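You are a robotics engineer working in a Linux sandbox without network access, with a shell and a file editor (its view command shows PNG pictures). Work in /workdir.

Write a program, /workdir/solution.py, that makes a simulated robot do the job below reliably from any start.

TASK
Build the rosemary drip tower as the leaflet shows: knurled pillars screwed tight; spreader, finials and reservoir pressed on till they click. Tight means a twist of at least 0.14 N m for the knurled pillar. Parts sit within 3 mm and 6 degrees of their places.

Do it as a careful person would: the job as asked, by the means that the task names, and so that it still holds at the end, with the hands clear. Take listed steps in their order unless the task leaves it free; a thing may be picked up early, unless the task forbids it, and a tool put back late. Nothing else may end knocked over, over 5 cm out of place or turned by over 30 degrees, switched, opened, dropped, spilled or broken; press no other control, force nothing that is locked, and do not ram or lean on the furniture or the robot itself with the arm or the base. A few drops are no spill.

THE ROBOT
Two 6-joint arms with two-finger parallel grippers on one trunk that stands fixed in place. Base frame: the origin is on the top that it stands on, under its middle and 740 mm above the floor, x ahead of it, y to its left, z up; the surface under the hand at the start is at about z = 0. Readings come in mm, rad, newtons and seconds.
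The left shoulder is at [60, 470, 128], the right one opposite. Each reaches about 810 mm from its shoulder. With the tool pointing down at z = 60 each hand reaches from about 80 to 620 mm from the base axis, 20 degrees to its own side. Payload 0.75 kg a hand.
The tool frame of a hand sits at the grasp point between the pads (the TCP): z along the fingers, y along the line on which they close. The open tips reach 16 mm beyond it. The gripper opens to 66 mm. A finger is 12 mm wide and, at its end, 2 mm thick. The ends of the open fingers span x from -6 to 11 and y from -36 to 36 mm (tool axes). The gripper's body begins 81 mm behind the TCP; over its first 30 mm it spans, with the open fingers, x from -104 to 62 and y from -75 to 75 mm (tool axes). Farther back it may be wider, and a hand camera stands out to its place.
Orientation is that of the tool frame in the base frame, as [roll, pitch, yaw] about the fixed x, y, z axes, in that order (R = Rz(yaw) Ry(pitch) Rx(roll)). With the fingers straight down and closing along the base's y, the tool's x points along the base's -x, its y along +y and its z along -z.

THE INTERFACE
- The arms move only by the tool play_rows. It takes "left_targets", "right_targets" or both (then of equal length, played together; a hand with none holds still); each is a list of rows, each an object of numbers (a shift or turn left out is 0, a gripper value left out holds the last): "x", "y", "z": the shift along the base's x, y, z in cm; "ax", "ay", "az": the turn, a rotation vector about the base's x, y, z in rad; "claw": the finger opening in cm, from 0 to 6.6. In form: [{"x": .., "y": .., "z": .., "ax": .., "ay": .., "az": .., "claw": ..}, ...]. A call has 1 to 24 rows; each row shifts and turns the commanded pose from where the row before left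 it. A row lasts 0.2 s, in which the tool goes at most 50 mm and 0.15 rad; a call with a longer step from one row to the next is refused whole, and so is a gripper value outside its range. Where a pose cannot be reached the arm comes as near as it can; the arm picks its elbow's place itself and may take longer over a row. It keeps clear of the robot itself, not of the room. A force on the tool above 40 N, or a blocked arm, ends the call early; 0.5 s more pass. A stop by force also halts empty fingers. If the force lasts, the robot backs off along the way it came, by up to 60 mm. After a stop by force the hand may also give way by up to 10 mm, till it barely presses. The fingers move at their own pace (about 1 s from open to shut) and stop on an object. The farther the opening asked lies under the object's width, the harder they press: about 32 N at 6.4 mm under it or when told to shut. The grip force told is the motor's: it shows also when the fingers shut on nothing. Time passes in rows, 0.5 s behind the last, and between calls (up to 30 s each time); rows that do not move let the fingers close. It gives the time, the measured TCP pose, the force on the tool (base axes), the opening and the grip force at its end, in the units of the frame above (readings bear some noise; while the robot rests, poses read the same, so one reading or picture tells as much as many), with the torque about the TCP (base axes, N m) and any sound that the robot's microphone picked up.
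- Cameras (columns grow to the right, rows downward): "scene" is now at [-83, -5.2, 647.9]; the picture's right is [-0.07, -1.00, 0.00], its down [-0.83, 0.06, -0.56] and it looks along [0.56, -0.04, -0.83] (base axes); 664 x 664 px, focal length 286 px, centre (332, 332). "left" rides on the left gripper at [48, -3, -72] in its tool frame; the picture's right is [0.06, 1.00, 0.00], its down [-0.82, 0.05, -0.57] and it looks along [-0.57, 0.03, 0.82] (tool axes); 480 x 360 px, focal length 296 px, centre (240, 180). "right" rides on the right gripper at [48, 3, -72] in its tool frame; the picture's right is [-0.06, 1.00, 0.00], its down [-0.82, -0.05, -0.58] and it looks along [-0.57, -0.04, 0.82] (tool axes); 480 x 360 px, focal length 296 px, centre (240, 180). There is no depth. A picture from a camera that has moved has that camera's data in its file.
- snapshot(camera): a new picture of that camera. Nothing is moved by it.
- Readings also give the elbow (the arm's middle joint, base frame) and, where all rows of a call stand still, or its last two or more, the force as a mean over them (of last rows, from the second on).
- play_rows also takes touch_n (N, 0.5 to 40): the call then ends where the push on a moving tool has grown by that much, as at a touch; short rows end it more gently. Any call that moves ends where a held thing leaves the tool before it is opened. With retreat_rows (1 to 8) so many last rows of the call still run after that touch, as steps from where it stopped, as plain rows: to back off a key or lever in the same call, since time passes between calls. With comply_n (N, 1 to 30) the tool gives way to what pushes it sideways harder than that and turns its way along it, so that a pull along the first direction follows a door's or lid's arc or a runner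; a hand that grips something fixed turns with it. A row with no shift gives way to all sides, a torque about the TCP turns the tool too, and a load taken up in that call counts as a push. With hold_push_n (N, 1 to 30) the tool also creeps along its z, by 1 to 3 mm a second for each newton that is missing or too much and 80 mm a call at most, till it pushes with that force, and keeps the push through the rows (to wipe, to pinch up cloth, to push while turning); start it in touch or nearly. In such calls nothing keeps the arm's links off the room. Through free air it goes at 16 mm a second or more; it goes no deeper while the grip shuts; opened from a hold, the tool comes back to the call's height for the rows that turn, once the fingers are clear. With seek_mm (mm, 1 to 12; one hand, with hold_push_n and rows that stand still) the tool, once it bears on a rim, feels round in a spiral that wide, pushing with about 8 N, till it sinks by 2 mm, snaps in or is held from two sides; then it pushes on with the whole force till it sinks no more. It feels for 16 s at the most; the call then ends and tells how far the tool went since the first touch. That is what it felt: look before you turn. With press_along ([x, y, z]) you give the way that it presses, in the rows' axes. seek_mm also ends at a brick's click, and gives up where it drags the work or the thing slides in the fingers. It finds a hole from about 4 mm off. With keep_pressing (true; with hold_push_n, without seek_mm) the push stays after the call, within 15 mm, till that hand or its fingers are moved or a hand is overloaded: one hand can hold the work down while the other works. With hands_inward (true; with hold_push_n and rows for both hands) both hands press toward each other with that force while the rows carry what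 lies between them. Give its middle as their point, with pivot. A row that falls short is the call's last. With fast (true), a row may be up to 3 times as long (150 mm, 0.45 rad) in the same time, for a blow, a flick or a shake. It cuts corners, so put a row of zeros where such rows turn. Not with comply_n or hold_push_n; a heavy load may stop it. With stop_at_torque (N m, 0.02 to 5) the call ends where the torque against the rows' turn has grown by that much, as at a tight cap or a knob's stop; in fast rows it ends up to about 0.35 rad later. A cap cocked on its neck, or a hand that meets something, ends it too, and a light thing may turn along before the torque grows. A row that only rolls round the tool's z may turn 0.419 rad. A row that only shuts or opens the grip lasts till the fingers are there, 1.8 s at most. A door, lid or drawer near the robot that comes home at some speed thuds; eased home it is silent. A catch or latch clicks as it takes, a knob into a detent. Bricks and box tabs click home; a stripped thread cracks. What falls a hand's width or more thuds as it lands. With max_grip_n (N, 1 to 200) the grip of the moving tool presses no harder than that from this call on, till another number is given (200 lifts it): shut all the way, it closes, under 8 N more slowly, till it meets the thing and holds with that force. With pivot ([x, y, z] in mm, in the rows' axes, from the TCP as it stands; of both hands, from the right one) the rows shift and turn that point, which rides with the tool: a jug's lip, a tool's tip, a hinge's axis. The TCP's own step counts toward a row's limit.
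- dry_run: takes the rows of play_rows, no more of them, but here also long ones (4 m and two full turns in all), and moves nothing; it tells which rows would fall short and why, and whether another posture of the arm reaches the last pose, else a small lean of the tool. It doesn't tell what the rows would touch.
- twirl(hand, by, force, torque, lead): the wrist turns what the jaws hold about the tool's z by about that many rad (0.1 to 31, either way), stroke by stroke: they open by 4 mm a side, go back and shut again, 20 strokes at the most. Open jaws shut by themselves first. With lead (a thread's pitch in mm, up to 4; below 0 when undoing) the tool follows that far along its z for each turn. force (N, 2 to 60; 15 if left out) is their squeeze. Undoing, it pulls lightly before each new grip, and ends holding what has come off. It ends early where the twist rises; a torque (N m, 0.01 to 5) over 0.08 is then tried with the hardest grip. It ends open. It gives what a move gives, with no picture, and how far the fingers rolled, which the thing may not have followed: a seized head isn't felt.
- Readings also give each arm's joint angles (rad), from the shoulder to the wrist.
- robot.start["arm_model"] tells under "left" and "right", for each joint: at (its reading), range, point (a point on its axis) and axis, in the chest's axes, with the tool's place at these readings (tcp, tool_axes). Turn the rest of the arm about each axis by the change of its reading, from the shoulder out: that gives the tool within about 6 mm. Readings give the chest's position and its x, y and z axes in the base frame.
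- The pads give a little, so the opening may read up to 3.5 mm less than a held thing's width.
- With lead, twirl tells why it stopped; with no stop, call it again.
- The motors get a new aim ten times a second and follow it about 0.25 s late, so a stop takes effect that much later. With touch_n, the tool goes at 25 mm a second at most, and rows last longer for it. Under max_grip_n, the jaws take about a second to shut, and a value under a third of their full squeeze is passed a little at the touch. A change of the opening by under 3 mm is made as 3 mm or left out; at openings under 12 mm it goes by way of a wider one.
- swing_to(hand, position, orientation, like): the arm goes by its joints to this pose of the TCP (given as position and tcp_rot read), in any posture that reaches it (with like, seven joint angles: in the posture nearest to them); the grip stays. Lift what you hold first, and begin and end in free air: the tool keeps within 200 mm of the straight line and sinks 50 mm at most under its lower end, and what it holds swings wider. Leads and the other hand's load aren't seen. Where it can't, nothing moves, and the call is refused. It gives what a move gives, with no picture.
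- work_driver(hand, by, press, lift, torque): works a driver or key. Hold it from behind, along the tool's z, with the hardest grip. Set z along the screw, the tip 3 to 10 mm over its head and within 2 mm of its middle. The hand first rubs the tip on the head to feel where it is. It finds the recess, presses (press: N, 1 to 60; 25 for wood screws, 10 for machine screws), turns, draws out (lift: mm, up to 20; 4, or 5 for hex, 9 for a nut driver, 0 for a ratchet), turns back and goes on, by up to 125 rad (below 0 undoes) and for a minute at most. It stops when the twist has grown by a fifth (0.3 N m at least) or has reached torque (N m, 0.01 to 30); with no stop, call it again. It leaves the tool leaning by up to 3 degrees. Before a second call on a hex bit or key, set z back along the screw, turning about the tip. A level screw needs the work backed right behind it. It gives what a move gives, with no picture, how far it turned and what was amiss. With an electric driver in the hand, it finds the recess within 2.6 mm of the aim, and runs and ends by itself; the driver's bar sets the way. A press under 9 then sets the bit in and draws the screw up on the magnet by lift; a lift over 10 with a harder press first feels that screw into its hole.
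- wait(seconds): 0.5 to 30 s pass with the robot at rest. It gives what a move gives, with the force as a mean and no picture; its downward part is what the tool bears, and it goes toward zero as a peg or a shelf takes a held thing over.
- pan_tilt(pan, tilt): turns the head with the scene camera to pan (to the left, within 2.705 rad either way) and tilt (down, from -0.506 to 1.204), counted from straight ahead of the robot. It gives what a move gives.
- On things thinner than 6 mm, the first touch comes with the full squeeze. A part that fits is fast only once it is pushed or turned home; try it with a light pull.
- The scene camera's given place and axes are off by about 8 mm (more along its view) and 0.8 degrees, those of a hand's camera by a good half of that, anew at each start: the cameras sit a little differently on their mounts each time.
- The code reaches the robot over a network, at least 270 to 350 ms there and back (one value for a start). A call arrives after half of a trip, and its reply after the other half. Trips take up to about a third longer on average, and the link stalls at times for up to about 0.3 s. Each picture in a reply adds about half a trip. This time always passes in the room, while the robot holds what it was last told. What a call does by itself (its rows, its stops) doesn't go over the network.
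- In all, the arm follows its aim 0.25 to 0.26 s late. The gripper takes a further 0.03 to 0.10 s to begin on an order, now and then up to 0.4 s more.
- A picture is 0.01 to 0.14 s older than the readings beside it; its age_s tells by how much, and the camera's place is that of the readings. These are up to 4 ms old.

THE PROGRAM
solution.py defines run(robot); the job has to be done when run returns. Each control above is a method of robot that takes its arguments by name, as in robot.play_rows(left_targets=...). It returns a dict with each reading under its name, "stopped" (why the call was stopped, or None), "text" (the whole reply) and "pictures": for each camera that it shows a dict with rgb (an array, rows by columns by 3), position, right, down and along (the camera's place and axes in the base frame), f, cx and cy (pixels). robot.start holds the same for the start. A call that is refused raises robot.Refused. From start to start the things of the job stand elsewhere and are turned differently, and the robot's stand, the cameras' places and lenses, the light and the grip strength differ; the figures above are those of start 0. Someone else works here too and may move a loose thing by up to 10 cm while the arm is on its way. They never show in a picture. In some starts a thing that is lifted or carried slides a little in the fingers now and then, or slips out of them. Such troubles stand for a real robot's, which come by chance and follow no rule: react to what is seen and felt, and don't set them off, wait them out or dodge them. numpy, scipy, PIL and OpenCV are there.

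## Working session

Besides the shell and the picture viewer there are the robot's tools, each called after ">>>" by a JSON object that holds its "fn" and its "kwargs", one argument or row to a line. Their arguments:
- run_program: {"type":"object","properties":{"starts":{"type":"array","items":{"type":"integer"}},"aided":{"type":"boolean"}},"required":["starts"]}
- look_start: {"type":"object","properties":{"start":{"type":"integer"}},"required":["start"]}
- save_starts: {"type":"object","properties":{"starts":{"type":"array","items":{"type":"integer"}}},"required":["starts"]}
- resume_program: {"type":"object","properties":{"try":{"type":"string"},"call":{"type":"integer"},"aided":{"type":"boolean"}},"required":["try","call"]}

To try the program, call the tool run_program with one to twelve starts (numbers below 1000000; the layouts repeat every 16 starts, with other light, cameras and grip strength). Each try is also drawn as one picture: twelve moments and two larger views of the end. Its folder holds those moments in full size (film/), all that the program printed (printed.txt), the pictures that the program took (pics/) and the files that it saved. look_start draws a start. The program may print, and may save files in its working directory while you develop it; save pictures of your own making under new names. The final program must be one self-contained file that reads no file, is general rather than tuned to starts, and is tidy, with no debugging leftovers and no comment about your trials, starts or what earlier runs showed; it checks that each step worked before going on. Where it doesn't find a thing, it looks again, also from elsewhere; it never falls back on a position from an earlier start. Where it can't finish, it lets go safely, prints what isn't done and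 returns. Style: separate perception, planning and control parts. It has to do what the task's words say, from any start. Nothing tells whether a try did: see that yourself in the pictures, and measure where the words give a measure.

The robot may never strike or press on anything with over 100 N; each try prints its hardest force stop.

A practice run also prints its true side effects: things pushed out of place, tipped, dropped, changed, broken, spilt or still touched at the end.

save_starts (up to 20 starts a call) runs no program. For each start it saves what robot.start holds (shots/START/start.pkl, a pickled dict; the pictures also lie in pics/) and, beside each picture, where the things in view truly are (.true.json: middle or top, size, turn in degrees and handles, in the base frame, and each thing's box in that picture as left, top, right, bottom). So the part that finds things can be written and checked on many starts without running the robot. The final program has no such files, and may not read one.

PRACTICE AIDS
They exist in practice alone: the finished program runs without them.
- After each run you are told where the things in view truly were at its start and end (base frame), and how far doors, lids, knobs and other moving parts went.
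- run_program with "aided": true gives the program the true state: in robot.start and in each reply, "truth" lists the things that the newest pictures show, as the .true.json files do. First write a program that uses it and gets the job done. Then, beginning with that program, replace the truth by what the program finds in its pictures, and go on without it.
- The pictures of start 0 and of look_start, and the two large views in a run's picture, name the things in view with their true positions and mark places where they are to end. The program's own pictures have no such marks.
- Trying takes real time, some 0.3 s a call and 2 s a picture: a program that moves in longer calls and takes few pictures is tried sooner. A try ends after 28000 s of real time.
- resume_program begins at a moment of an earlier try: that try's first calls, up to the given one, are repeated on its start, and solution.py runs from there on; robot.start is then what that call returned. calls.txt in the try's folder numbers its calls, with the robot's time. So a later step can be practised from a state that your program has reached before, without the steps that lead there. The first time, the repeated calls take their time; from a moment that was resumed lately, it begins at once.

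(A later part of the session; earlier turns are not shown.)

```bash
cd /workdir && cat src/f_find.py src/g_sight.py
```

```text
# ======================================================================================
# Perception: finding things whose place is not known
# ======================================================================================

MAP_CORNER, MAP_CELL, MAP_SIZE = np.array([-80.0, -680]), 4.0, (200, 340)
CAMERA_DOUBT = covariance(0.8, 0.8, 0.005, 0.005)


@dataclass
class Sighting:
    kind: str
    pose: np.ndarray
    spread: np.ndarray = None
    support: float = 0.0

    @property
    def middle(self):
        return apply(self.pose, SHAPES[self.kind].middle)


def unexplained(world, picture):
    """The pixels that show neither the fingers nor a known thing in its own paint."""
    free = np.float32(picture.covered == 0)
    for body in world.present():
        for solid, points in zip(body.shape.solids, (apply(body.pose, s.corners) for s in body.shape.solids)):
            if solid.paint != "beech" and picture.depth(points).min() > 20:
                hull = cv2.convexHull(picture.project(points).round().astype(np.int32))
                (left, top), (right, bottom) = np.clip([hull[:, 0].min(0) - 2, hull[:, 0].max(0) + 3], 0, picture.size)
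                if right > left and bottom > top:
                    inside = cv2.fillConvexPoly(np.zeros((bottom - top, right - left), np.uint8), hull - [left, top], 1)
                    own = cv2.dilate(inside, None) & (likeness(picture.rgb[top:bottom, left:right], solid.paint) > 0.1)
                    free[top:bottom, left:right] *= 1 - own
    return free


def paint_map(world, pictures, paint, heights):
    """How well the pictures agree that the paint is at these heights above each cell of the table."""
    total, count = 0, 0.3
    rows, columns = np.ogrid[:MAP_SIZE[0], :MAP_SIZE[1]]
    for picture in pictures:
        seen = unexplained(world, picture)
        layers = np.dstack([likeness(picture.rgb, paint) * seen, seen])
        lens = np.array([[picture.focal, 0, picture.centre[0]], [0, picture.focal, picture.centre[1]], [0, 0, 1]])
        flat = 0
        for height in heights:
            plane = picture.pose[:3, :3].T @ np.c_[MAP_CELL * np.eye(3)[:, [1, 0]], [*MAP_CORNER, height] - picture.eye]
            flat = flat + cv2.warpPerspective(layers, lens @ plane, MAP_SIZE[::-1],
                                              flags=cv2.WARP_INVERSE_MAP | cv2.INTER_LINEAR)
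        depth = np.float32(plane[2, 0] * columns + plane[2, 1] * rows + plane[2, 2])
        weight = (depth > 40) * (300 / np.maximum(depth, 300)) ** 2 / len(heights)
        total, count = total + flat[..., 0] * weight, count + flat[..., 1] * weight
    return total / count


def likely_places(world, pictures, kind, floor):
    """Where blobs of the kind's paint and size lie, the clearest first, each with its heading."""
    solid = SHAPES[kind].solids[0]
    bulk = solid.corners[solid.corners[:, 0] > 0.8 * solid.high[0], 2]
    paint = paint_map(world, pictures, solid.paint, floor + bulk.min() + np.ptp(bulk) * np.array([0.15, 0.5, 0.9]))
    size = min(solid.high[1] * 1.5, solid.high[0]) / MAP_CELL
    blobs = cv2.GaussianBlur(paint, (0, 0), size / 2) - cv2.GaussianBlur(paint, (0, 0), 1.5 * size)
    peaks = np.argwhere((blobs == ndimage.maximum_filter(blobs, int(2 * size) + 3)) & (blobs > 0.04))
    for cell in sorted(peaks, key=lambda cell: -blobs[tuple(cell)]):
        cell, heading = (cell, 0) if SHAPES[kind].round else best_box(paint, cell, solid.high[:2] / MAP_CELL)
        spot = pose((*(MAP_CORNER + MAP_CELL * cell), floor), rot_z(heading))
        if not any(clashes(Sighting(kind, spot), body) for body in world.present()):
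            yield spot


def best_box(paint, cell, half):
    """The middle and heading of the box, over the given cell, that the paint fills best."""
    reach = int(np.hypot(*half)) + 4
    patch = cv2.getRectSubPix(paint.astype(np.float32), (4 * reach + 1,) * 2, cell[::-1].astype(float))
    offsets = np.moveaxis(np.mgrid[-reach:reach + 1, -reach:reach + 1], 0, -1)
    fits = []
    for heading in np.arange(0, np.pi, 3 * DEG):
        beyond = (abs(offsets @ rot_z(heading)[:2, :2]) - half).max(2)
        fill = cv2.matchTemplate(patch, np.float32(np.clip(-beyond, -1, 1) * (beyond < 3)), cv2.TM_CCORR) * (beyond < 0)
        fits.append((fill.max(), cell + offsets.reshape(-1, 2)[fill.argmax()], heading))
    return max(fits, key=lambda fit: fit[0])[1:]


@functools.cache
def toppled_poses(kind):
    """The poses, with the middle above the origin, in which a round part can rest other than upright."""
    shape = SHAPES[kind]
    if not shape.round:
        return []
    section = np.vstack([solid.outline * [sign, 1] for solid in shape.solids for sign in (1, -1)]) - [0, shape.middle[2]]
    hull = cv2.convexHull(section.astype(np.float32))[:, 0].astype(float)
    poses = []
    for a, b in zip(hull, np.roll(hull, -1, 0)):
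        outward, upward = unit(b - a)[::-1] * [1, -1]
        lying = pose(UP * (a @ [outward, upward]), rot_y(np.arctan2(outward, -upward))) @ pose(-shape.middle)
        if outward > 0.1 and np.linalg.norm(b - a) > max(11, shape.radius):
            poses += [pose(R=rot_z(heading)) @ lying for heading in np.arange(0, 360, 30) * DEG]
        elif upward > 0.999 and np.linalg.norm(b - a) > 0.4 * shape.height and kind not in REVERSIBLE:
            poses.append(lying)
    return poses


def best_views(world, pictures, middle, reach, most=3):
    """The pictures that show a place best and from different sides, each with its screens."""
    probes = middle + np.r_[np.eye(3), -np.eye(3)[:2], [UP / 2]] * 0.55 * reach
    rated = []
    for picture in pictures:
        clear = picture.shows(picture.project(probes))
        if clear.mean() > 0.6:
            screens = world.screens(picture, middle, reach)
            for shape, T in screens:
                clear &= ~shape.hides(apply(inverse(T), probes), apply(inverse(T), picture.eye), 0)
            rated.append([clear.mean() ** 3 / np.linalg.norm(picture.eye - middle), picture, screens])
    chosen = []
    while rated and len(chosen) < most:
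        rated.sort(key=lambda view: view[0])
        rating, picture, screens = rated.pop()
        if chosen and rating < 1 / 900:
            break
        chosen.append((picture, screens))
        for view in rated:
            view[0] *= min(1, 0.6 + np.linalg.norm(unit(view[1].eye - middle) - unit(picture.eye - middle)))
    return chosen


def weigh(views, kind, T, spread):
    """Refines a guessed pose with each view in turn and tells how well they all support the result."""
    shape = SHAPES[kind]
    M = lever(np.eye(3), -T[:3, :3] @ shape.middle)
    spread, misses = M @ spread @ M.T, 0
    for picture, screens in views:
        match = match_shape(picture, shape, T, spread + CAMERA_DOUBT, screens)
        if match and match.support > 0.33:
            gain = spread @ np.linalg.inv(np.eye(6) + match.information @ (spread + CAMERA_DOUBT))
            T = nudged(T, gain @ (match.pull + match.information @ difference(match.pose, T)))
            spread = spread - gain @ match.information @ spread
        elif (misses := misses + 1) == min(2, len(views)):
            return Sighting(kind, T, spread)
    matches = [m for picture, screens in views if (m := match_shape(picture, shape, T, CAMERA_DOUBT / 2, screens))]
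    weights = [m.support * m.share for m in matches]
    return Sighting(kind, T, spread, np.dot(weights, [m.support for m in matches]) / max(sum(weights), 0.45))


def sighting_at(world, pictures, kind, spot, toppled):
    """The pose of a kind near a spot that the pictures support best; upright counts as likelier."""
    shape = SHAPES[kind]
    views = best_views(world, pictures, apply(spot, shape.middle), shape.reach)
    upright = weigh(views, kind, spot, covariance(6, 4, 0.002, 0.05 * (not shape.round)))
    others = []
    if 0.4 < upright.support < 0.82:
        others.append(weigh(views, kind, upright.pose, covariance(3, 4, 0.3, 0.05)))
    if toppled and upright.support < 0.75:
        rough = [weigh(views[:1], kind, spot @ T, covariance(8, 2, 0.02, 0.2)) for T in toppled_poses(kind)]
        rough.sort(key=lambda sighting: -sighting.support)
        others += [weigh(views, kind, guess.pose, covariance(3, 4, 0.08, 0.15)) for guess in rough[:4] if guess.support]
    return max([upright, *others], key=lambda sighting: sighting.support + 0.05 * (sighting is upright))


def clashes(a, b):
    """Whether two things would fill the same room."""
    if b.kind in HOLDERS:
        return False
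    middle, shape = apply(inverse(b.pose), a.middle), SHAPES[b.kind]
    if shape.round and shape.radius < 40:
        return np.hypot(*middle[:2]) < shape.radius + 6 and -4 < middle[2] < shape.height + 2
    return shape.distance(middle) < 1


# ======================================================================================
# Perception: keeping the world in step with the pictures
# ======================================================================================

SEEN, UNSEEN = 0.52, 0.36
SEARCH_ORDER = ("dark shelf", "pale shelf", "plain pillar", "plain pillar", "knurled pillar", "knurled pillar",
                "stopper", "nozzle", "basket", "reservoir", "chamber", "beaker", "saucer", "lid", "ring",
                "finial", "finial", "spreader", "filter")
# Where the parts stand in their holders.
HOLDER_PLACES = {"board": [("plain pillar", 75, -70), ("plain pillar", 0, -70),
                           ("knurled pillar", 75, 0), ("knurled pillar", 75, 70)],
                 "rack": [("nozzle", 0, 0), ("stopper", 60, 0)],
                 "rails": [("dark shelf", 0, 0), ("pale shelf", 0, 76)]}


class Sight:
    def __init__(self, robot, world):
        self.robot, self.world = robot, world
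        self.wood = dict.fromkeys((*SIDES, "scene"), WOOD)
        self.mounts = {side: [] for side in SIDES}
        self.told_mounts = {side: inverse(Picture(robot.start["pictures"][side], WOOD).pose) @ read_pose(robot.start, side)
                            for side in SIDES}
        self.head = world.add("head", Picture(robot.start["pictures"]["scene"], WOOD).pose, covariance(9, 9, 0.015, 0.015))
        self.head.mount = np.eye(4)
        world.add("pole", np.eye(4), 0)
        for side in SIDES:
            world.add("arm stand", pose(SHOULDER[side] * [1, 1, 0]), 0)

    def take(self, camera):
        shot = self.robot.snapshot(camera=camera)["pictures"][camera]
        self.wood[camera] = wood_colour(shot["rgb"], self.wood[camera])
        picture = Picture(shot, self.wood[camera])
        picture.holder = self.world.hands.get(camera, self.head)
        if camera in SIDES:
            self.note_fingers(picture, picture.holder)
        picture.pose = picture.holder.pose @ picture.holder.mount
        return picture

    def note_fingers(self, picture, hand):
        """The first pictures of the open fingers tell how the camera sits on the hand."""
        self.world.move_hand(hand, joints_for(hand.side, picture.pose @ self.told_mounts[hand.side]))
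        picture.q, mounts = hand.q, self.mounts[hand.side]
        if len(mounts) < 9 and (match := match_fingers(picture, forward(hand.side, hand.q), hand.opening)):
            mounts.append(inverse(match.pose) @ picture.pose)
            hand.mount = nudged(mounts[0], np.median([difference(mount, mounts[0]) for mount in mounts], 0))
        picture.pose = hand.mount
        for finger in finger_points(FINGER_COVER, hand.opening):
            picture.cover(finger)

    def match(self, picture, body, slack=0):
        picture.pose = picture.holder.pose @ picture.holder.mount
        M = lever(np.eye(3), body.pose[:3, 3] - body.middle)
        spread = self.world.doubt(body, picture.holder) + M @ (slack + np.zeros((6, 6))) @ M.T
        return match_shape(picture, body.shape, body.pose, spread,
                           self.world.screens(picture, body.middle, body.shape.reach, body))

    def track(self, picture, body, slack=None):
        """Learns from the body's match. Given a slack, it also tries whether the body has moved by that much."""
        match = self.match(picture, body)
        if match and slack is not None:
            moved = self.match(picture, body, slack)
            if moved and moved.share > 0.35 and moved.support > max(SEEN, match.support + 0.1):
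                self.world.loosen(body, slack, pose(body.middle))
                match = moved
        if match and match.support > SEEN - 0.1 * match.share and match.count >= 20:
            self.world.learn_match(body, picture.holder, match)
            picture.pose = picture.holder.pose @ picture.holder.mount
        return match

    def in_view(self, picture, farthest):
        """The kit's parts that may show in a picture, those that look largest first."""
        rated = []
        for body in self.world.present():
            depth = picture.depth(body.middle)
            size = picture.focal * body.shape.reach / depth
            inside = np.all(abs(picture.project(body.middle) - picture.centre) < picture.size / 2 + size / 2)
            if body.kind in (*SEARCH_ORDER, "base") and 30 < depth < farthest and inside:
                rated.append((size, body))
        return [body for _, body in sorted(rated, key=lambda pair: -pair[0])]

    def review(self, pictures, bodies=None):
        """Learns from pictures that were taken earlier."""
        now = {hand: hand.q for hand in self.world.hands.values()}
        for picture in pictures:
            if picture.holder in now:
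                self.world.move_hand(picture.holder, picture.q)
            picture.pose = picture.holder.pose @ picture.holder.mount
            for body in self.in_view(picture, 520 if picture.holder in now else 1000):
                if bodies is None or body in bodies:
                    self.track(picture, body)
        for hand, q in now.items():
            self.world.move_hand(hand, q)

    def look(self, side, focus):
        """Learns from a new picture of a hand's camera, and tells whether that shows the body in focus."""
        picture = self.take(side)
        others = [body for body in self.in_view(picture, 380) if body is not focus][:6]
        for body in others:
            self.track(picture, body)
        held = focus.carrier is picture.holder
        match = self.track(picture, focus, covariance(2, 3, 0.08, 0.03) if held else covariance(6, 1, 0.01, 0.05))
        return bool(match and match.support > UNSEEN)

    def find(self, pictures, kind, floor=None, toppled=False):
        """The sightings of a kind at places that no known thing takes, the best first."""
        floor = HOLDER_HEIGHTS.get(kind, 2) if floor is None else floor
        spots = itertools.islice(likely_places(self.world, pictures, kind, floor), 8)
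        found = [sighting_at(self.world, pictures, kind, spot, toppled) for spot in spots]
        return sorted((s for s in found if not any(clashes(s, body) for body in self.world.present())),
                      key=lambda sighting: -sighting.support)

    def find_base(self, picture):
        found = self.find([picture], "base", 0)
        if found and found[0].support > UNSEEN:
            T = found[0].pose
            return self.world.add("base", pose(T[:3, 3] * [1, 1, 0], rot_z(heading_of(T[:, 0]))), covariance(12, 0, 0, 0.03))

    def find_leaflet(self, picture):
        """The leaflet is the sheet of paper nearest to straight ahead; its lower edge rests on the table."""
        paper = cv2.morphologyEx(np.uint8(likeness(picture.rgb, "paper") > 0.5), cv2.MORPH_CLOSE, np.ones((3, 3)))
        paper = cv2.morphologyEx(np.uint8(ndimage.binary_fill_holes(paper)), cv2.MORPH_OPEN, np.ones((25, 25)))
        feet = []
        for contour in cv2.findContours(paper, cv2.RETR_EXTERNAL, cv2.CHAIN_APPROX_NONE)[0]:
            middle = picture.on_level(contour[:, 0].mean(0), 135)
            if cv2.contourArea(contour) > 4000 and middle[0] > 300:
                feet.append((middle[0] - 78, middle[1], 0))
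        if feet:
            T = pose(min(feet, key=lambda foot: abs(foot[1])), rot_y(30 * DEG))
            match = match_shape(picture, SHAPES["leaflet"], T, covariance(25, 1, 0.01, 0.02))
            return self.world.add("leaflet", match.pose if match else T, covariance(12, 1, 0.01, 0.02))

    def add_holders(self):
        """Puts each holder under those of its parts that have been found."""
        for holder, places in HOLDER_PLACES.items():
            pairs = [(np.array([x, y, 0]), body.pose[:3, 3] * [1, 1, 0])
                     for kind, x, y in places for body in self.world.all_of(kind)]
            guesses = [pose(there, rot_z(heading_of(yonder - there) - heading_of(b - a))) @ pose(-a)
                       for (a, there), (b, yonder) in itertools.combinations(pairs, 2)
                       if flat_distance(a, b) > 1 and abs(flat_distance(a, b) - flat_distance(there, yonder)) < 6]
            if guesses and not self.world.all_of(holder):
                self.world.add(holder, min(guesses, key=lambda T: sum(min(flat_distance(apply(T, a), there), 10)
                                                                      for a, there in pairs)), 0)

    def take_stock(self, pictures):
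        """Adds all parts to the world; those that no picture shows well count as lost."""
        missed = []
        for kinds in (SEARCH_ORDER[:8], SEARCH_ORDER[8:]):
            new = []
            for kind in kinds:
                found = self.find(pictures, kind)
                if found and found[0].support > SEEN:
                    new.append(self.world.add(kind, *self.settled(found[0])))
                else:
                    missed.append(kind)
            self.review(pictures, new)
            self.add_holders()
        for kind in missed:
            self.world.add(kind, np.eye(4), 0).lost = True

    def settled(self, sighting):
        """The pose and covariance of a sighted part, stood on the floor that it is about level with."""
        T, shape = sighting.pose, SHAPES[sighting.kind]
        floors = self.world.floors(sighting.kind, sighting.middle)
        if tilt_of(T) < 9 * DEG:
            T = upright(pose(sighting.middle, T[:3, :3])) @ pose(-shape.middle)
        rises = floors - min(apply(T, solid.corners)[:, 2].min() for solid in shape.solids)
        rise, level = rises[abs(rises).argmin()], tilt_of(T) < 0.01
        rests = abs(rise) < 5
        return raised(T, rise * rests), covariance(4, (0.2 if level else 1) if rests else 3, 0.002 if level else 0.08,
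                                                   0 if level and shape.round else 0.08)
```

```bash
cd /workdir && cat src/h_plan.py src/i_control.py
```

```text
# ======================================================================================
# Planning: free room, routes and grips
# ======================================================================================

# The point between the pads, in the tool frame, that a held part's axis passes through.
PINCH = np.array([3.3, 0, 11])
CAMERA, GAZE = np.array([48.0, 0, -72]), np.array([-0.574, 0, 0.818])
# A finger's cross sections: z, least and greatest x, inner and outer y.
FINGER_SECTIONS = np.array([(-72, -22, 22, 7, 27), (-56, -27, 27, 7, 27), (-30, -19, 20, 4, 23),
                            (-5, -9, 12.5, 1, 12), (16, -1.6, 8.3, 0, 2)])
# Balls (x, y, z, radius) around the gripper's rail, camera, bracket and motor.
GRIPPER_BALLS = np.array([*[(x, y, -90, 21) for x in (-6, 6) for y in range(-60, 61, 20)], (50, 0, -75, 20),
                          (36, 0, -100, 24), (-50, 0, -118, 28), (-80, -6, -115, 28), (-80, 6, -115, 28),
                          (-70, 0, -142, 28), *[(0, 0, z, 38) for z in (-125, -160, -200)]], float)
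BULKIER = {"leaflet": Shape(Slab("paper", (-5, -218, 0), (160, 218, 305))),
           "pole": Shape(rod("grey", 58, 0, 80), rod("grey", 42, 80, 660))}
WALL_BEHIND_LEAFLET = 175
AMPLE, ROUTE_MARGIN, STAND_OFF = 40.0, 22.0, 55.0


class Impossible(Exception):
    """There is no way to do a step."""


@functools.cache
def hand_balls(opening):
    balls = []
    for z in (16, 13, 9, 4, -2, -9, -17, -26, -36, -47, -59):
        low, high, inner, outer = (np.interp(z, FINGER_SECTIONS[:, 0], column) for column in FINGER_SECTIONS.T[1:])
        section = [(0, inner), (0.5, inner), (1, inner), (0.25, outer), (0.75, outer)]
        balls += [(low + share * (high - low), sign * (y + opening / 2), z, (16 - z) / 16)
                  for share, y in section for sign in (-1, 1)]
    return np.vstack([balls, GRIPPER_BALLS])


@functools.cache
def part_balls(kind):
    shape = SHAPES[kind]
    axes = [np.linspace(low + 3, high - 3, int((high - low) / 11) + 2) for low, high in zip(shape.low, shape.high)]
    grid = np.array(list(itertools.product(*axes)))
    distance = shape.distance(grid)
    return np.c_[grid, 0 * distance + 5][abs(distance + 2) < 6]


def forearm_points(frames):
    return frames[..., 2, None, :3, 3] + np.linspace(0, FOREARM, 7)[:, None] * frames[..., 2, None, :3, 2]


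def rest_pose(side):
    return pose((300, SHOULDER[side][1], 280), FINGERS_DOWN)


class Room:
    """Tells how near a hand, with what it carries, comes to the things around it while the other arm rests."""

    def __init__(self, world, hand, opening, load=None, but=()):
        self.hand, self.balls = hand, hand_balls(round(opening))
        if load:
            extra = part_balls(load.kind)
            self.balls = np.vstack([self.balls, np.c_[apply(load.local, extra[:, :3]), extra[:, 3]]])
        self.things = [(BULKIER.get(body.kind, body.shape), inverse(body.pose))
                       for body in world.present() if body is not load and body not in but]
        self.wall = min([body.pose[0, 3] + WALL_BEHIND_LEAFLET for body in world.all_of("leaflet")], default=np.inf)
        other, = set(SIDES) - {hand.side}
        frames = link_frames(other, joints_for(other, rest_pose(other)))
        self.other_arm = np.vstack([forearm_points(frames), apply(frames[-1], [-30 * UP, -110 * UP])])

    def gaps(self, postures):
        """A row for each posture: the gaps to the table, to the wall, to the other arm and to each thing."""
        frames = self.hand.frames_at(postures)
        tools = frames[:, -1] @ self.hand.flange
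        points = self.balls[:, :3] @ np.swapaxes(tools[:, :3, :3], 1, 2) + tools[:, None, :3, 3]
        points = np.concatenate([points, forearm_points(frames)], 1)
        radii = np.broadcast_to(np.r_[self.balls[:, 3], [40] * 7], points.shape[:2])
        bulky = radii[0] > 20
        apart = np.linalg.norm(points[:, bulky, None] - self.other_arm, axis=-1).min(2) - radii[:, bulky] - 90
        columns = [(points[..., 2] - radii).min(1), (self.wall - points[..., 0] - radii).min(1), apart.min(1)]
        for shape, back in self.things:
            local = apply(back, points)
            near = np.all(abs(local - shape.middle) < shape.high - shape.middle + AMPLE + radii[..., None], -1)
            gap = np.full(near.shape, AMPLE)
            if near.any():
                gap[near] = shape.distance(local[near]) - radii[near]
            columns.append(gap.min(1))
        return np.minimum(np.transpose(columns), AMPLE)


def sweep(side, a, b):
    """Roughly how far the hand's farthest point goes between two postures."""
    step = difference(forward(side, a), forward(side, b))
    return np.linalg.norm(step[:3]) + 110 * max(np.linalg.norm(step[3:]), abs(a - b).max())


def detours(side, q, top):
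    """Postures above the given one, and above it but drawn in toward the shoulder."""
    T = forward(side, q)
    inward = unit((SHOULDER[side] - T[:3, 3]) * [1, 1, 0])
    heights = {max(height, T[2, 3]) for height in (top, 130, 190, 260, 340, 400)}
    poses = np.array([shifted(T, inward * draw + UP * (height - T[2, 3])) for height in heights for draw in (0, 90, 220)])
    return np.clip(joints_for(side, poses), JOINT_LOW + 0.1, JOINT_HIGH - 0.05)


def plan_route(room, start, goal):
    """Postures that lead to the goal with a margin to all things, which may narrow toward both ends."""
    side, ends = room.hand.side, np.array([start, goal])
    places, end_gaps = forward(side, ends)[:, :3, 3], room.gaps(ends)
    nodes = [np.vstack([q, detours(side, q, places[:, 2].max())]) for q in ends]

    @functools.cache
    def shortfall(*leg):
        a, b = (nodes[end][k] for end, k in leg)
        postures = np.linspace(a, b, int(sweep(side, a, b) / 22) + 2)
        away = np.linalg.norm(forward(side, postures)[:, None, :3, 3] - places, axis=2)
        wanted = np.minimum((end_gaps - 2 + 0.12 * away[..., None]).min(1), ROUTE_MARGIN)
        return (wanted - room.gaps(postures)).max()

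    def length(pair):
        way = np.array([start, nodes[0][pair[0]], nodes[1][pair[1]], goal])
        return np.linalg.norm(np.diff(way, axis=0) * [4, 4, 3, 2, 2, 1], axis=1).sum() + 0.01 * sum(pair)

    pairs = sorted(itertools.product(*(range(len(group)) for group in nodes)), key=length)
    for allowed in (0, 6, 13):
        for i, j in pairs:
            if all(shortfall(*leg) <= allowed for leg in (((0, 0), (0, i)), ((1, j), (1, 0)), ((0, i), (1, j)))):
                return [nodes[0][i]] * (i > 0) + [nodes[1][j]] * (j > 0) + [goal]
    raise Impossible(f"the {side} hand finds no free way")


def backed(T, distance):
    return T @ pose(-UP * distance)


def strain(q):
    """A cost for postures near the joints' limits or with a twisted wrist; infinite beyond the limits."""
    nearness = np.maximum(1 - leeway(q) / [0.2, 0.1, 0.4, 0.2, 0.4, 0.3], 0) ** 2 * [2, 2, 3, 2, 1.5, 2]
    return np.where(leeway(q).min(-1) > 0, nearness.sum(-1) + 0.4 * q[..., 3] ** 2 + 0.15 * q[..., 5] ** 2, np.inf)


def best_stop(room, tools, lift, stand_off=STAND_OFF):
    """The cost and the pose of the best tool pose that the hand can leave both backward and upward."""
    ways = np.stack([tools, *[backed(tools, stand_off * share) for share in (0.4, 1)], tools, tools], 1)
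    ways[:, 3:, 2, 3] += lift * np.array([0.4, 1])
    postures = room.hand.readings_for(ways)
    costs = np.where(np.ptp(postures, axis=1).max(1) < 1.0, strain(postures).max(1), np.inf)
    fit = np.isfinite(costs)
    if fit.any():
        gaps = room.gaps(postures[fit].reshape(-1, 6)).reshape(fit.sum(), ways.shape[1], -1).min(1)
        costs[fit] += np.where(gaps.min(1) > 0.4, 8 * (np.maximum(1 - gaps / 20, 0) ** 2).sum(1), np.inf)
    return costs.min(), tools[costs.argmin()]


def spins(kind):
    """The turns of a part that leave it looking the same."""
    return np.array([pose(R=rot_z(a * DEG)) for a in range(0, 360, 15 if SHAPES[kind].round else 180)])


@dataclass
class Grip:
    """The tool's pose in the frame of the part that it holds."""
    tool: np.ndarray
    width: float
    cost: float

    @property
    def opening(self):
        return min(self.width + 18, FULLY_OPEN)


@functools.cache
def grips(kind):
    """The ways to hold a part, the handiest first: upright, near its middle, with its foot in the camera's view."""
    found = []
    for (width, along, lowest), degrees in itertools.product(HOLDS[kind], (-75, -50, -30, -15, 0, 12, 24, 33, 41, 48, 55, 75)):
        slant = degrees * DEG
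        tool = pose((along, 0, lowest + 5 * (abs(np.sin(slant)) + np.cos(slant))), hand_axes(0, slant)) @ pose(-PINCH)
        foot = apply(inverse(tool), (along, 0, 0)) - CAMERA
        unseen = np.clip(12 - np.arctan2(-foot[0], foot[2]) / DEG, 0, 15) / 5
        found.append(Grip(tool, width, ((degrees - 8) / 26) ** 2 + (along / 27) ** 2 + unseen))
    return sorted(found, key=lambda grip: grip.cost)


@dataclass
class Carry:
    """A hand, its grip, and the tool's poses where it takes a part and where it sets it down."""
    hand: Hand
    grip: Grip
    pick: np.ndarray
    place: np.ndarray
    cost: float


PICK_LIFT = 35.0


def plan_carry(world, body, start, seat, lift, shunned=()):
    """The best way to take a part from the start to the seat in one hand, or None. Shunned picks are left out."""
    best, limit = None, np.inf
    for grip, hand in itertools.product(grips(body.kind), world.hands.values()):
        if grip.cost >= limit:
            break
        room = Room(world, hand, grip.opening, but=[body])
        picks = start @ spins(body.kind) @ grip.tool
        picks = picks[[not any(side == hand.side and np.linalg.norm(difference(T, bad) * np.repeat([0.01, 1], 3)) < 0.3
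                               for side, bad in shunned) for T in picks]]
        pick_cost, pick = best_stop(room, picks, PICK_LIFT) if len(picks) else (np.inf, None)
        if grip.cost + pick_cost < limit:
            place_cost, place = best_stop(room, seat @ spins(body.kind) @ grip.tool, lift, 35)
            if grip.cost + pick_cost + place_cost < limit:
                limit = grip.cost + pick_cost + place_cost
                best = Carry(hand, grip, pick, place, limit)
    return best


def clearing(step):
    """How far above its seat a part is clear of the tower."""
    return step.depth + 15 + 27 * (step.kind == "filter")


def plan_twist(world, pillar):
    """The hand that best stands upright over a pillar, and its pose in the pillar's frame with the wrist wound back."""
    options = []
    for hand in world.hands.values():
        q = hand.readings_for(pose(apply(pillar.pose, UP * (HOLDS[pillar.kind][0][2] + 16)), FINGERS_DOWN))
        options.append((strain(q * [1, 1, 1, 1, 1, 0]), hand, inverse(pillar.pose) @ hand.pose_at(np.r_[q[:5], -2.6])))
    cost, hand, grip = min(options, key=lambda option: option[0])
    if cost == np.inf:
        raise Impossible("no hand can stand over the pillar")
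    return hand, grip


def sweep_view(side, inward, distance, height, slant):
    heading = INWARD[side] * inward
    return pose(SHOULDER[side] * [1, 1, 0] + rot_z(heading) @ [distance, 0, height], hand_axes(heading, slant))


def view_of(side, point, inward, slant, distance, lowest):
    """A pose within reach whose camera looks at the point as nearly from the given side and distance as it can."""
    axes = hand_axes(bearing(side, point) + INWARD[side] * inward, slant)
    T = pose(point, axes) @ pose(-CAMERA - GAZE * distance)
    q = joints_for(side, raised(T, max(lowest - T[2, 3], 0)))
    return forward(side, np.clip(q, JOINT_LOW + 0.15, JOINT_HIGH - 0.05))


# ======================================================================================
# Control: moving soft arms with friction in their joints
# ======================================================================================

# How stiff each joint is, in N mm / rad.
STIFFNESS = np.array([43, 265, 240, 15, 45, 10]) * 1000.0
ROW_NAMES, ROW_UNITS = ("x", "y", "z", "ax", "ay", "az"), np.repeat([0.1, 1], 3)


class Mishap(Exception):
    """Something went otherwise than planned; the step may be tried again."""


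def sag(q):
    """How far each joint's aim has to lie from a posture for the arm to bear its own weight there."""
    hand = np.sin(q[1] + q[2] + q[4] * np.cos(q[3]))
    forearm = np.sin(q[1] + q[2])
    elbow = 9 * forearm + 3 * hand
    return -np.array([0, 15.5 * np.sin(q[1] + 0.2) + elbow, elbow, 0, 4.3 * hand, 0]) / 1000


def band(q):
    """How far each joint's aim can lead before friction lets the joint follow."""
    return np.array([3.2, 3.9, 7.5, 2.8, 3.7, 2.8]) / 1000 + np.eye(6)[1] * 0.6 * abs(sag(q))


def ahead(q, move):
    """The aim that makes the joints end a move at the posture q."""
    return q + np.clip(3 * move, -0.9 * band(q), 0.9 * band(q))


class Arm:
    """Moves one hand. Its lead is how far the joints' aims lie ahead of their readings, apart from the sag."""

    def __init__(self, robot, world, hand):
        self.robot, self.world, self.hand, self.side = robot, world, hand, hand.side
        self.lead, self.load, self.clicks = np.zeros(6), None, 0
        self.note(robot.start)

    def note(self, reply):
        self.reply = reply
        self.clicks += "click" in str(reply.get("heard"))
        for side, hand in self.world.hands.items():
            self.world.move_hand(hand, joints_for(side, read_pose(reply, side)))
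            hand.opening = reply[f"{side}_width"]

    def play(self, aims, **options):
        """Takes the joints' aims through the given postures, a row for each."""
        poses = forward(self.side, [q + sag(q) for q in (self.hand.q + self.lead, *aims)])
        rows = [dict(zip(ROW_NAMES, difference(b, a) * ROW_UNITS)) for a, b in zip(poses, poses[1:])]
        for first in range(0, len(rows), 24):
            self.send(rows[first:first + 24], aims[:first + 24][-1], **options)

    def send(self, rows, aim, **options):
        self.note(self.robot.play_rows(**{f"{self.side}_targets": rows}, **options))
        trouble = self.reply["stopped"] or next((why for name, why in self.reply.items() if "out of reach" in name), None)
        self.lead = np.zeros(6) if trouble else aim - self.hand.q
        if trouble:
            raise Mishap(trouble)

    def open_to(self, opening):
        self.send([{"claw": opening / 10}], self.hand.q + self.lead)

    def follow(self, postures):
        """Goes through free air, where a joint that has moved must lead by about its band."""
        before = [self.hand.q, *postures]
        self.play([ahead(q, q - last) for q, last in zip(postures, before)])
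        moved, limit = self.hand.q - before[-2], band(self.hand.q)
        self.lead += 0.4 * (abs(moved) > 0.003) * (np.sign(moved) * 0.9 * limit - self.lead)
        self.lead += 0.5 * (np.clip(self.lead, -limit, limit) - self.lead)

    def travel(self, T):
        """Goes to a pose by a planned route, easing in and out of each leg."""
        room = Room(self.world, self.hand, self.hand.opening, self.load)
        corners = [self.hand.q, *plan_route(room, self.hand.q, self.hand.readings_for(T))]
        postures = []
        for a, b in zip(corners, corners[1:]):
            for count in itertools.count(2):
                leg = a + np.outer(np.cumsum([0, 0.5, *[1] * (count - 2), 0.5]) / (count - 1), b - a)
                poses = forward(self.side, leg)
                steps = np.array([difference(*pair) for pair in zip(poses, poses[1:])]).reshape(-1, 2, 3)
                if np.all(np.linalg.norm(steps, axis=2) < [34, 0.115]):
                    break
            postures.extend(leg[1:])
        self.follow(postures)

    def glide(self, T, stride=15):
        """Goes to a pose in a straight line."""
        step = difference(T, self.hand.pose)
        count = int(max(np.linalg.norm(step[:3]) / stride, np.linalg.norm(step[3:]) / 0.08)) + 1
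        self.follow([self.hand.readings_for(nudged(self.hand.pose, step * (k + 1) / count)) for k in range(count)])

    def settle(self, goal, aside=0.5, height=0.9):
        """Steps to the goal again and again till the hand rests that near to it."""
        for _ in range(9):
            left = difference(goal, self.hand.pose)
            if np.hypot(*left[:2]) < aside and abs(left[2]) < height and np.linalg.norm(left[3:]) < 0.015:
                break
            self.glide(goal, 8)
        print("      settle", _, left[:3], left[3:] * 1000)

    def height_above(self, goal):
        return self.hand.pose[2, 3] - goal[2, 3]

    def lower(self, goal):
        """Feeds straight down to the goal, or till something bears the hand."""
        height, last = self.height_above(goal), self.hand.q
        trace = []
        while self.height_above(goal) > 0 and self.height_above(goal) - height < 3:
            height -= 2 if height > 2 else 1.2
            q = self.hand.readings_for(raised(goal, height))
            self.play([ahead(q, q - self.hand.q)])
            trace.append(difference(self.hand.pose, raised(goal, height))[:3])
        print("      lower", *trace)

    def give(self, force):
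        """How far the joints give under a downward push of the pads."""
        return jacobian(self.hand.frames_at(self.hand.q), apply(self.hand.pose, PINCH))[2] * -force / STIFFNESS

    def bear(self, goal, force):
        """Pushes straight down with a force, on the upright line through the goal."""
        here, give = self.hand.readings_for(raised(goal, self.height_above(goal))), self.give(force)
        self.play(np.linspace(self.hand.q + self.lead, ahead(here, give) + give, 3)[1:])

    def roll(self, angle, **options):
        """Turns the last joint alone."""
        aim = self.hand.q + self.lead
        self.play(np.linspace(aim, aim + np.eye(6)[5] * angle, int(abs(angle) / 0.14) + 2)[1:], **options)
```

```bash
cd /workdir && cat src/j_job.py dev/tail.py dev/lib.py
```

```text
# ======================================================================================
# The job
# ======================================================================================

SURVEY_NEAR = [(bearing_ * DEG, 260, 200, -25 * DEG) for bearing_ in (-15, 22, 60, 97)]
SURVEY_FAR = [(bearing_ * DEG, 390, 210, -10 * DEG) for bearing_ in (82, 62, 42, 22, 2, -16)]
BASE_VIEWS = [(0, -10 * DEG, 300), (50 * DEG, 5 * DEG, 230), (-50 * DEG, 5 * DEG, 230), (0, 32 * DEG, 270)]
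TIGHT = 0.2


def say(*words):
    print(*words, flush=True)


class Job:
    def __init__(self, robot):
        self.robot, self.world = robot, World()
        self.sight = Sight(robot, self.world)
        self.arms = {side: Arm(robot, self.world, hand) for side, hand in self.world.hands.items()}
        self.tower = {}

    def park(self, arm):
        if np.linalg.norm(difference(rest_pose(arm.side), arm.hand.pose)) > 40:
            arm.travel(rest_pose(arm.side))

    def call_on(self, side):
        """Gives the arm of that side, with the other one out of its way."""
        for arm in self.arms.values():
            if arm.side != side:
                self.park(arm)
        return self.arms[side]

    def survey(self):
        for arm in self.arms.values():
            self.park(arm)
        overview = self.sight.take("scene")
        base, leaflet = self.sight.find_base(overview), self.sight.find_leaflet(overview)
        self.tower["base"] = [base]
        close, wide = [], []
        for side in SIDES:
            arm = self.call_on(side)
            for pictures, views in ((wide, [sweep_view(side, *view) for view in SURVEY_NEAR]),
                                    (close, [view_of(side, base.middle, *view, 150) for view in BASE_VIEWS]),
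                                    (wide, [sweep_view(side, *view) for view in SURVEY_FAR])):
                for view in views:
                    arm.travel(view)
                    pictures.append(self.sight.take(side))
        pictures = [*close, *wide, overview]
        self.sight.review(pictures)
        self.sight.track(overview, leaflet)
        self.sight.take_stock(pictures)

    def seat(self, step, number):
        """The body that will carry a step's part, and the part's pose on it."""
        hosts = self.tower[step.host]
        if step.count > len(hosts):
            return hosts[0], hosts[0].pose @ pose((self.studs[number], 0, step.height))
        if step.count < len(hosts):
            a, b = (apply(host.pose, UP * step.height) for host in hosts)
            return self.tower["base"][0], pose((a + b) / 2, rot_z(heading_of(b - a)))
        return hosts[number], pose(apply(hosts[number].pose, UP * step.height))

    def choose(self, step, number, shunned):
        loose = [body for body in self.world.all_of(step.kind) if not body.carrier and not body.lost]
        plans = [(carry, body) for body in loose
                 if (carry := plan_carry(self.world, body, body.pose, self.seat(step, number)[1], clearing(step), shunned))]
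        if not plans:
            raise Impossible(f"no grip for the {step.kind}")
        return min(plans, key=lambda plan: plan[0].cost)

    def pick(self, arm, body, carry):
        hand, grip = arm.hand, inverse(body.pose) @ carry.pick
        arm.travel(backed(carry.pick, STAND_OFF))
        arm.open_to(carry.grip.opening)
        if not self.sight.look(arm.side, body):
            raise Mishap(f"the {body.kind} is not where it was")
        arm.glide(backed(body.pose @ grip, 28))
        if not self.sight.look(arm.side, body):
            raise Mishap(f"the {body.kind} is not where it was")
        arm.glide(backed(body.pose @ grip, 4), 6)
        arm.settle(body.pose @ grip, 1.0)
        say("  at grip", difference(hand.pose, body.pose @ grip)[:3])
        arm.open_to(0)
        say("  width", hand.opening, carry.grip.width)
        self.world.grasp(body, hand)
        arm.load = body

    def place(self, arm, body, step, number, opening):
        hand = arm.hand
        arm.glide(raised(hand.pose, PICK_LIFT), 7)
        self.sight.look(arm.side, body)
        room = Room(self.world, hand, opening, but=[body])
        cost, tool = best_stop(room, self.seat(step, number)[1] @ spins(body.kind) @ inverse(body.local), clearing(step), 35)
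        say("  place cost", cost)
        spin = inverse(self.seat(step, number)[1]) @ tool @ body.local

        def goal():
            return self.seat(step, number)[1] @ spin @ inverse(body.local)

        arm.travel(raised(goal(), clearing(step) + 12))
        self.sight.look(arm.side, body)
        arm.glide(raised(goal(), clearing(step)))
        arm.glide(raised(goal(), step.depth + 7), 8)
        self.sight.look(arm.side, body)
        arm.settle(raised(goal(), step.depth + 2.5), 0.5, 1.5)
        say("  at mouth", difference(hand.pose, goal())[:3])
        arm.lower(goal())
        say("  lowered", difference(hand.pose, goal())[:3])
        if arm.height_above(goal()) > (2.5 if step.fit == "loose" else step.depth - 2):
            self.sight.look(arm.side, body)
            raise Mishap("stuck")
        if step.fit == "click":
            line, clicks = hand.pose, arm.clicks
            for force in range(8, 36, 4):
                arm.bear(line, force)
                say("   press", force, difference(hand.pose, goal())[:3], arm.reply[f"{arm.side}_wrist_force"], arm.clicks)
                if arm.clicks > clicks:
                    break
        arm.bear(hand.pose, 0)
        self.sight.look(arm.side, body)
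        self.let_go(arm, opening, self.seat(step, number)[0])

    def let_go(self, arm, opening, host):
        body, arm.load = arm.load, None
        self.world.hand_over(body, host)
        arm.open_to(opening)
        self.world.loosen(body, covariance(0.7, 1.5, 0.02, 0.01))
        self.world.loosen(self.tower["base"][0], covariance(1.5, 0, 0, 0.015))
        arm.glide(backed(arm.hand.pose, 35), 8)
        self.sight.look(arm.side, body)

    def screw(self, pillar):
        hand, grip = plan_twist(self.world, pillar)
        arm = self.call_on(hand.side)
        arm.travel(backed(pillar.pose @ grip, STAND_OFF + 10))
        arm.open_to(40)
        self.sight.look(arm.side, pillar)
        for _ in range(7):
            arm.settle(upright(pillar.pose) @ grip, 0.8, 2)
            line = hand.pose
            arm.open_to(0)
            arm.bear(line, 12)
            try:
                arm.roll(2.8 - hand.q[5], stop_at_torque=TIGHT)
                tight = False
            except Mishap as mishap:
                say("  ", mishap)
                tight = True
            say("  stroke", hand.q[5], hand.pose[:3, 3], arm.reply[f"{arm.side}_torque"], arm.reply[f"{arm.side}_wrist_force"])
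            arm.bear(hand.pose, 0)
            arm.open_to(40)
            if tight:
                break
            arm.roll(-2.6 - hand.q[5])
            self.world.loosen(self.tower["base"][0], covariance(1.5, 0, 0, 0.015))
            self.world.loosen(pillar, covariance(0.3, 1, 0.01, 0))
            self.sight.look(arm.side, pillar)
        self.world.loosen(self.tower["base"][0], covariance(3, 0, 0, 0.04))
        self.world.loosen(pillar, covariance(0.3, 1, 0.01, 0))
        arm.glide(backed(hand.pose, 60), 10)
        self.sight.look(arm.side, pillar)

    def fit(self, step, number):
        carry, body = self.choose(step, number, [])
        arm = self.call_on(carry.hand.side)
        say(step.kind, arm.side, round(180 - tilt_of(carry.place) / DEG), "t", arm.reply["clock"])
        self.pick(arm, body, carry)
        self.place(arm, body, step, number, carry.grip.opening)
        if step.fit == "screw":
            self.screw(body)
        say("  seated", difference(body.pose, self.seat(step, number)[1])[:3], round(tilt_of(body.pose) / DEG, 1))
        self.tower.setdefault(step.kind, []).append(body)

    def build(self):
        self.survey()
        base, pillar = self.tower["base"][0], self.world.all_of("knurled pillar")[0]
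        self.studs = sorted((-SPAN, SPAN), key=lambda x: -flat_distance(apply(base.pose, (x, 0, 0)), pillar.middle))
        for step in STEPS:
            for number in range(step.count):
                self.fit(step, number)
        for arm in self.arms.values():
            self.park(arm)


def run(robot):
    Job(robot).build()

# ---- dev harness ----
import pickle, time, os, traceback, copy, types
np.set_printoptions(precision=1,suppress=True,linewidth=190)
NAMES={'tower base':'base','drip saucer':'saucer','herb chamber':'chamber','stem filter':'filter','rosemary basket':'basket','drip nozzle':'nozzle','sealing ring':'ring','reservoir lid':'lid','vent stopper':'stopper','spreader disc':'spreader'}
LOG=[]; LOOKS=[]
_print=print; OUT=open('out.txt','w')
def print(*a,**k): _print(*a,file=OUT,flush=True)
class Spy:
    def __init__(s,r): s.r=r; s.start=r.start; s.Refused=r.Refused; s.n=0
    def __getattr__(s,name):
        def call(**kw):
            o=getattr(s.r,name)(**kw); s.n+=1; s.last=o
            LOG.append((s.n,name,kw,{k:v for k,v in o.items() if k not in('pictures','text') and not k.startswith(('chest','head')) and (k!='truth' or name=='snapshot')}))
            ex=[(k,v) for k,v in o.items() if v is not None and not k.startswith(('left_','right_','chest','head','clock','text','pictures','truth','left joints','right joints','arm_model','stopped in','taken'))]
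            if ex: print('   !',s.n,str(ex)[:260],flush=True)
            return o
        return call
class Pk(pickle.Pickler):
    def persistent_id(s,o):
        if isinstance(o,Spy): return ('robot',)
        if isinstance(o,Shape): return ('shape',[k for k in SHAPES if SHAPES[k] is o][0])
        if isinstance(o,type) and globals().get(o.__name__) is o and o.__module__==Spy.__module__: return ('class',o.__name__)
class Un(pickle.Unpickler):
    def persistent_load(s,p): return s.robot if p[0]=='robot' else SHAPES[p[1]] if p[0]=='shape' else globals()[p[1]]
import io
def frozen(o):
    f=io.BytesIO(); Pk(f).dump(o); return f.getvalue()
_look,_track,_take=Sight.look,Sight.track,Sight.take
def take(s,camera):
    s.seen=[]; p=_take(s,camera); p.n=s.robot.n; return p
def track(s,picture,body,*a,**k):
    m=_track(s,picture,body,*a,**k); s.seen.append((s.world.bodies.index(body),m and (m.support,m.share,m.count))); return m
def look(s,side,focus,*a,**k):
    before=frozen(s); n=s.robot.n+1
    r=_look(s,side,focus,*a,**k); W=s.world; h=W.hands[side]; truth=s.robot.last.get('truth')
    LOOKS.append(dict(n=n,side=side,focus=W.bodies.index(focus),cam=h.pose@h.mount,mount=h.mount,tool=h.pose,opening=h.opening,wood=s.wood[side],bodies=[(b.kind,b.pose,b.lost) for b in W.bodies],seen=s.seen,truth=truth))
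    if KEEP: os.makedirs('looks',exist_ok=True); open(f'looks/{n}.pkl','wb').write(before)
    m=dict(s.seen).get(W.bodies.index(focus)); txt=''
    for b in {focus,W.all_of('base')[0]}:
        T=[t for t in truth or [] if NAMES.get(t['name'],t['name'])==b.kind]
        if T:
            t=min(T,key=lambda t:np.linalg.norm(b.middle-t['centre']))
            if np.linalg.norm(b.middle-t['centre'])<60 or len(W.all_of(b.kind))==1: txt+=f" | {b.kind[:4]} err {b.middle-t['centre']} tilt {tilt_of(b.pose)/DEG:.0f}/{t['tilt']} z {t['foot_top_z'][0]}"
    print('    look',n,'%.2f/%.2f'%m[:2] if m else None,txt,flush=True)
    return r
Sight.look,Sight.track,Sight.take=look,track,take
_fit=Job.fit
def fit(s,step,number):
    if len(s.tower.get(step.kind,[]))>number: return
    if STOP and step.kind==STOP: raise SystemExit
    open(f'ck{s.robot.n}.pkl','wb').write(frozen(s)); print(f'== {step.kind} {number} call {s.robot.n} cpu {time.process_time():.0f}',flush=True)
    return _fit(s,step,number)
Job.fit=fit
def run(robot):
    cv2.setNumThreads(1); spy=Spy(robot); LOG.append((0,'start',{},{k:v for k,v in robot.start.items() if k!='pictures'}))
    try:
        if RESUME:
            u=Un(open(RESUME,'rb')); u.robot=spy; job=u.load(); spy.n=int(RESUME.split('ck')[-1][:-4]); job.survey=lambda:None
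            _s=Job.survey; Job.survey=lambda s:None; del job.survey
        else: job=Job(spy)
        job.build()
    except SystemExit: pass
    except BaseException: print(traceback.format_exc()); _print(traceback.format_exc()[-300:])
    pickle.dump((LOG,LOOKS),open('log.pkl','wb')); _print('cpu',round(time.process_time()),'calls',spy.n)
import os; os.environ['OPENBLAS_NUM_THREADS']='1'
import sys,pickle,glob,time
for f in sorted(glob.glob('/workdir/src/*.py')): exec(compile(open(f).read(),f,'exec'))
np.set_printoptions(precision=2,suppress=True,linewidth=190)
NAMES={'tower base':'base','drip saucer':'saucer','herb chamber':'chamber','stem filter':'filter','rosemary basket':'basket','drip nozzle':'nozzle','sealing ring':'ring','reservoir lid':'lid','vent stopper':'stopper','spreader disc':'spreader'}
def readpose(o,side):
    r,p,y=o[side+'_tcp_rot']; return pose(o[side+'_position'],rot_z(y)@rot_y(p)@rot_x(r))
def truepose(t): return pose([*t['centre'][:2],t['foot_top_z'][0]],rot_z(t['yaw']*DEG))
def draw(pic,items,size=None,pad=10,sc=2,crop=True,screens=()):
    U=[Outline.of(pic,sh,T,[i for i in [*items,*screens] if i[1] is not T]).pixels for sh,T in items]; U=np.vstack(U) if U else np.zeros((0,2))
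    lo,hi=(np.maximum(U.min(0)-pad,0).astype(int),(U.max(0)+pad).astype(int)) if crop and len(U) else (np.zeros(2,int),pic.size)
    im=pic.rgb[:,:,::-1].copy(); im[(cv2.morphologyEx(pic.covered,cv2.MORPH_GRADIENT,np.ones((2,2)))>0)]=(255,200,0); im=im[lo[1]:hi[1],lo[0]:hi[0]]
    if size: sc=size/max(im.shape[:2])
    im=cv2.resize(im,None,fx=sc,fy=sc,interpolation=cv2.INTER_CUBIC)
    for p in (U-lo+.5)*sc-.5: cv2.circle(im,(int(p[0]*8),int(p[1]*8)),6,(255,0,255),-1,cv2.LINE_AA,3)
    return im[::-1,::-1].copy() if pic.size[0]==480 else im
def mont(ims,cols,out='/tmp/m.jpg',labels=None):
    h=max(i.shape[0] for i in ims); w=max(i.shape[1] for i in ims)
    M=np.zeros(((len(ims)+cols-1)//cols*h,cols*w,3),np.uint8)
    for k,i in enumerate(ims):
        M[k//cols*h:k//cols*h+i.shape[0],k%cols*w:k%cols*w+i.shape[1]]=i
        if labels: cv2.putText(M,labels[k],(k%cols*w+3,k//cols*h+13),0,.45,(0,255,255),1)
    cv2.imwrite(out,M)
class Un(pickle.Unpickler):
    robot=None
    def persistent_load(s,p): return s.robot if p[0]=='robot' else SHAPES[p[1]] if p[0]=='shape' else globals()[p[1]]
def thaw(path): return Un(open(f'/workdir/runs/{path}.pkl','rb')).load()
```

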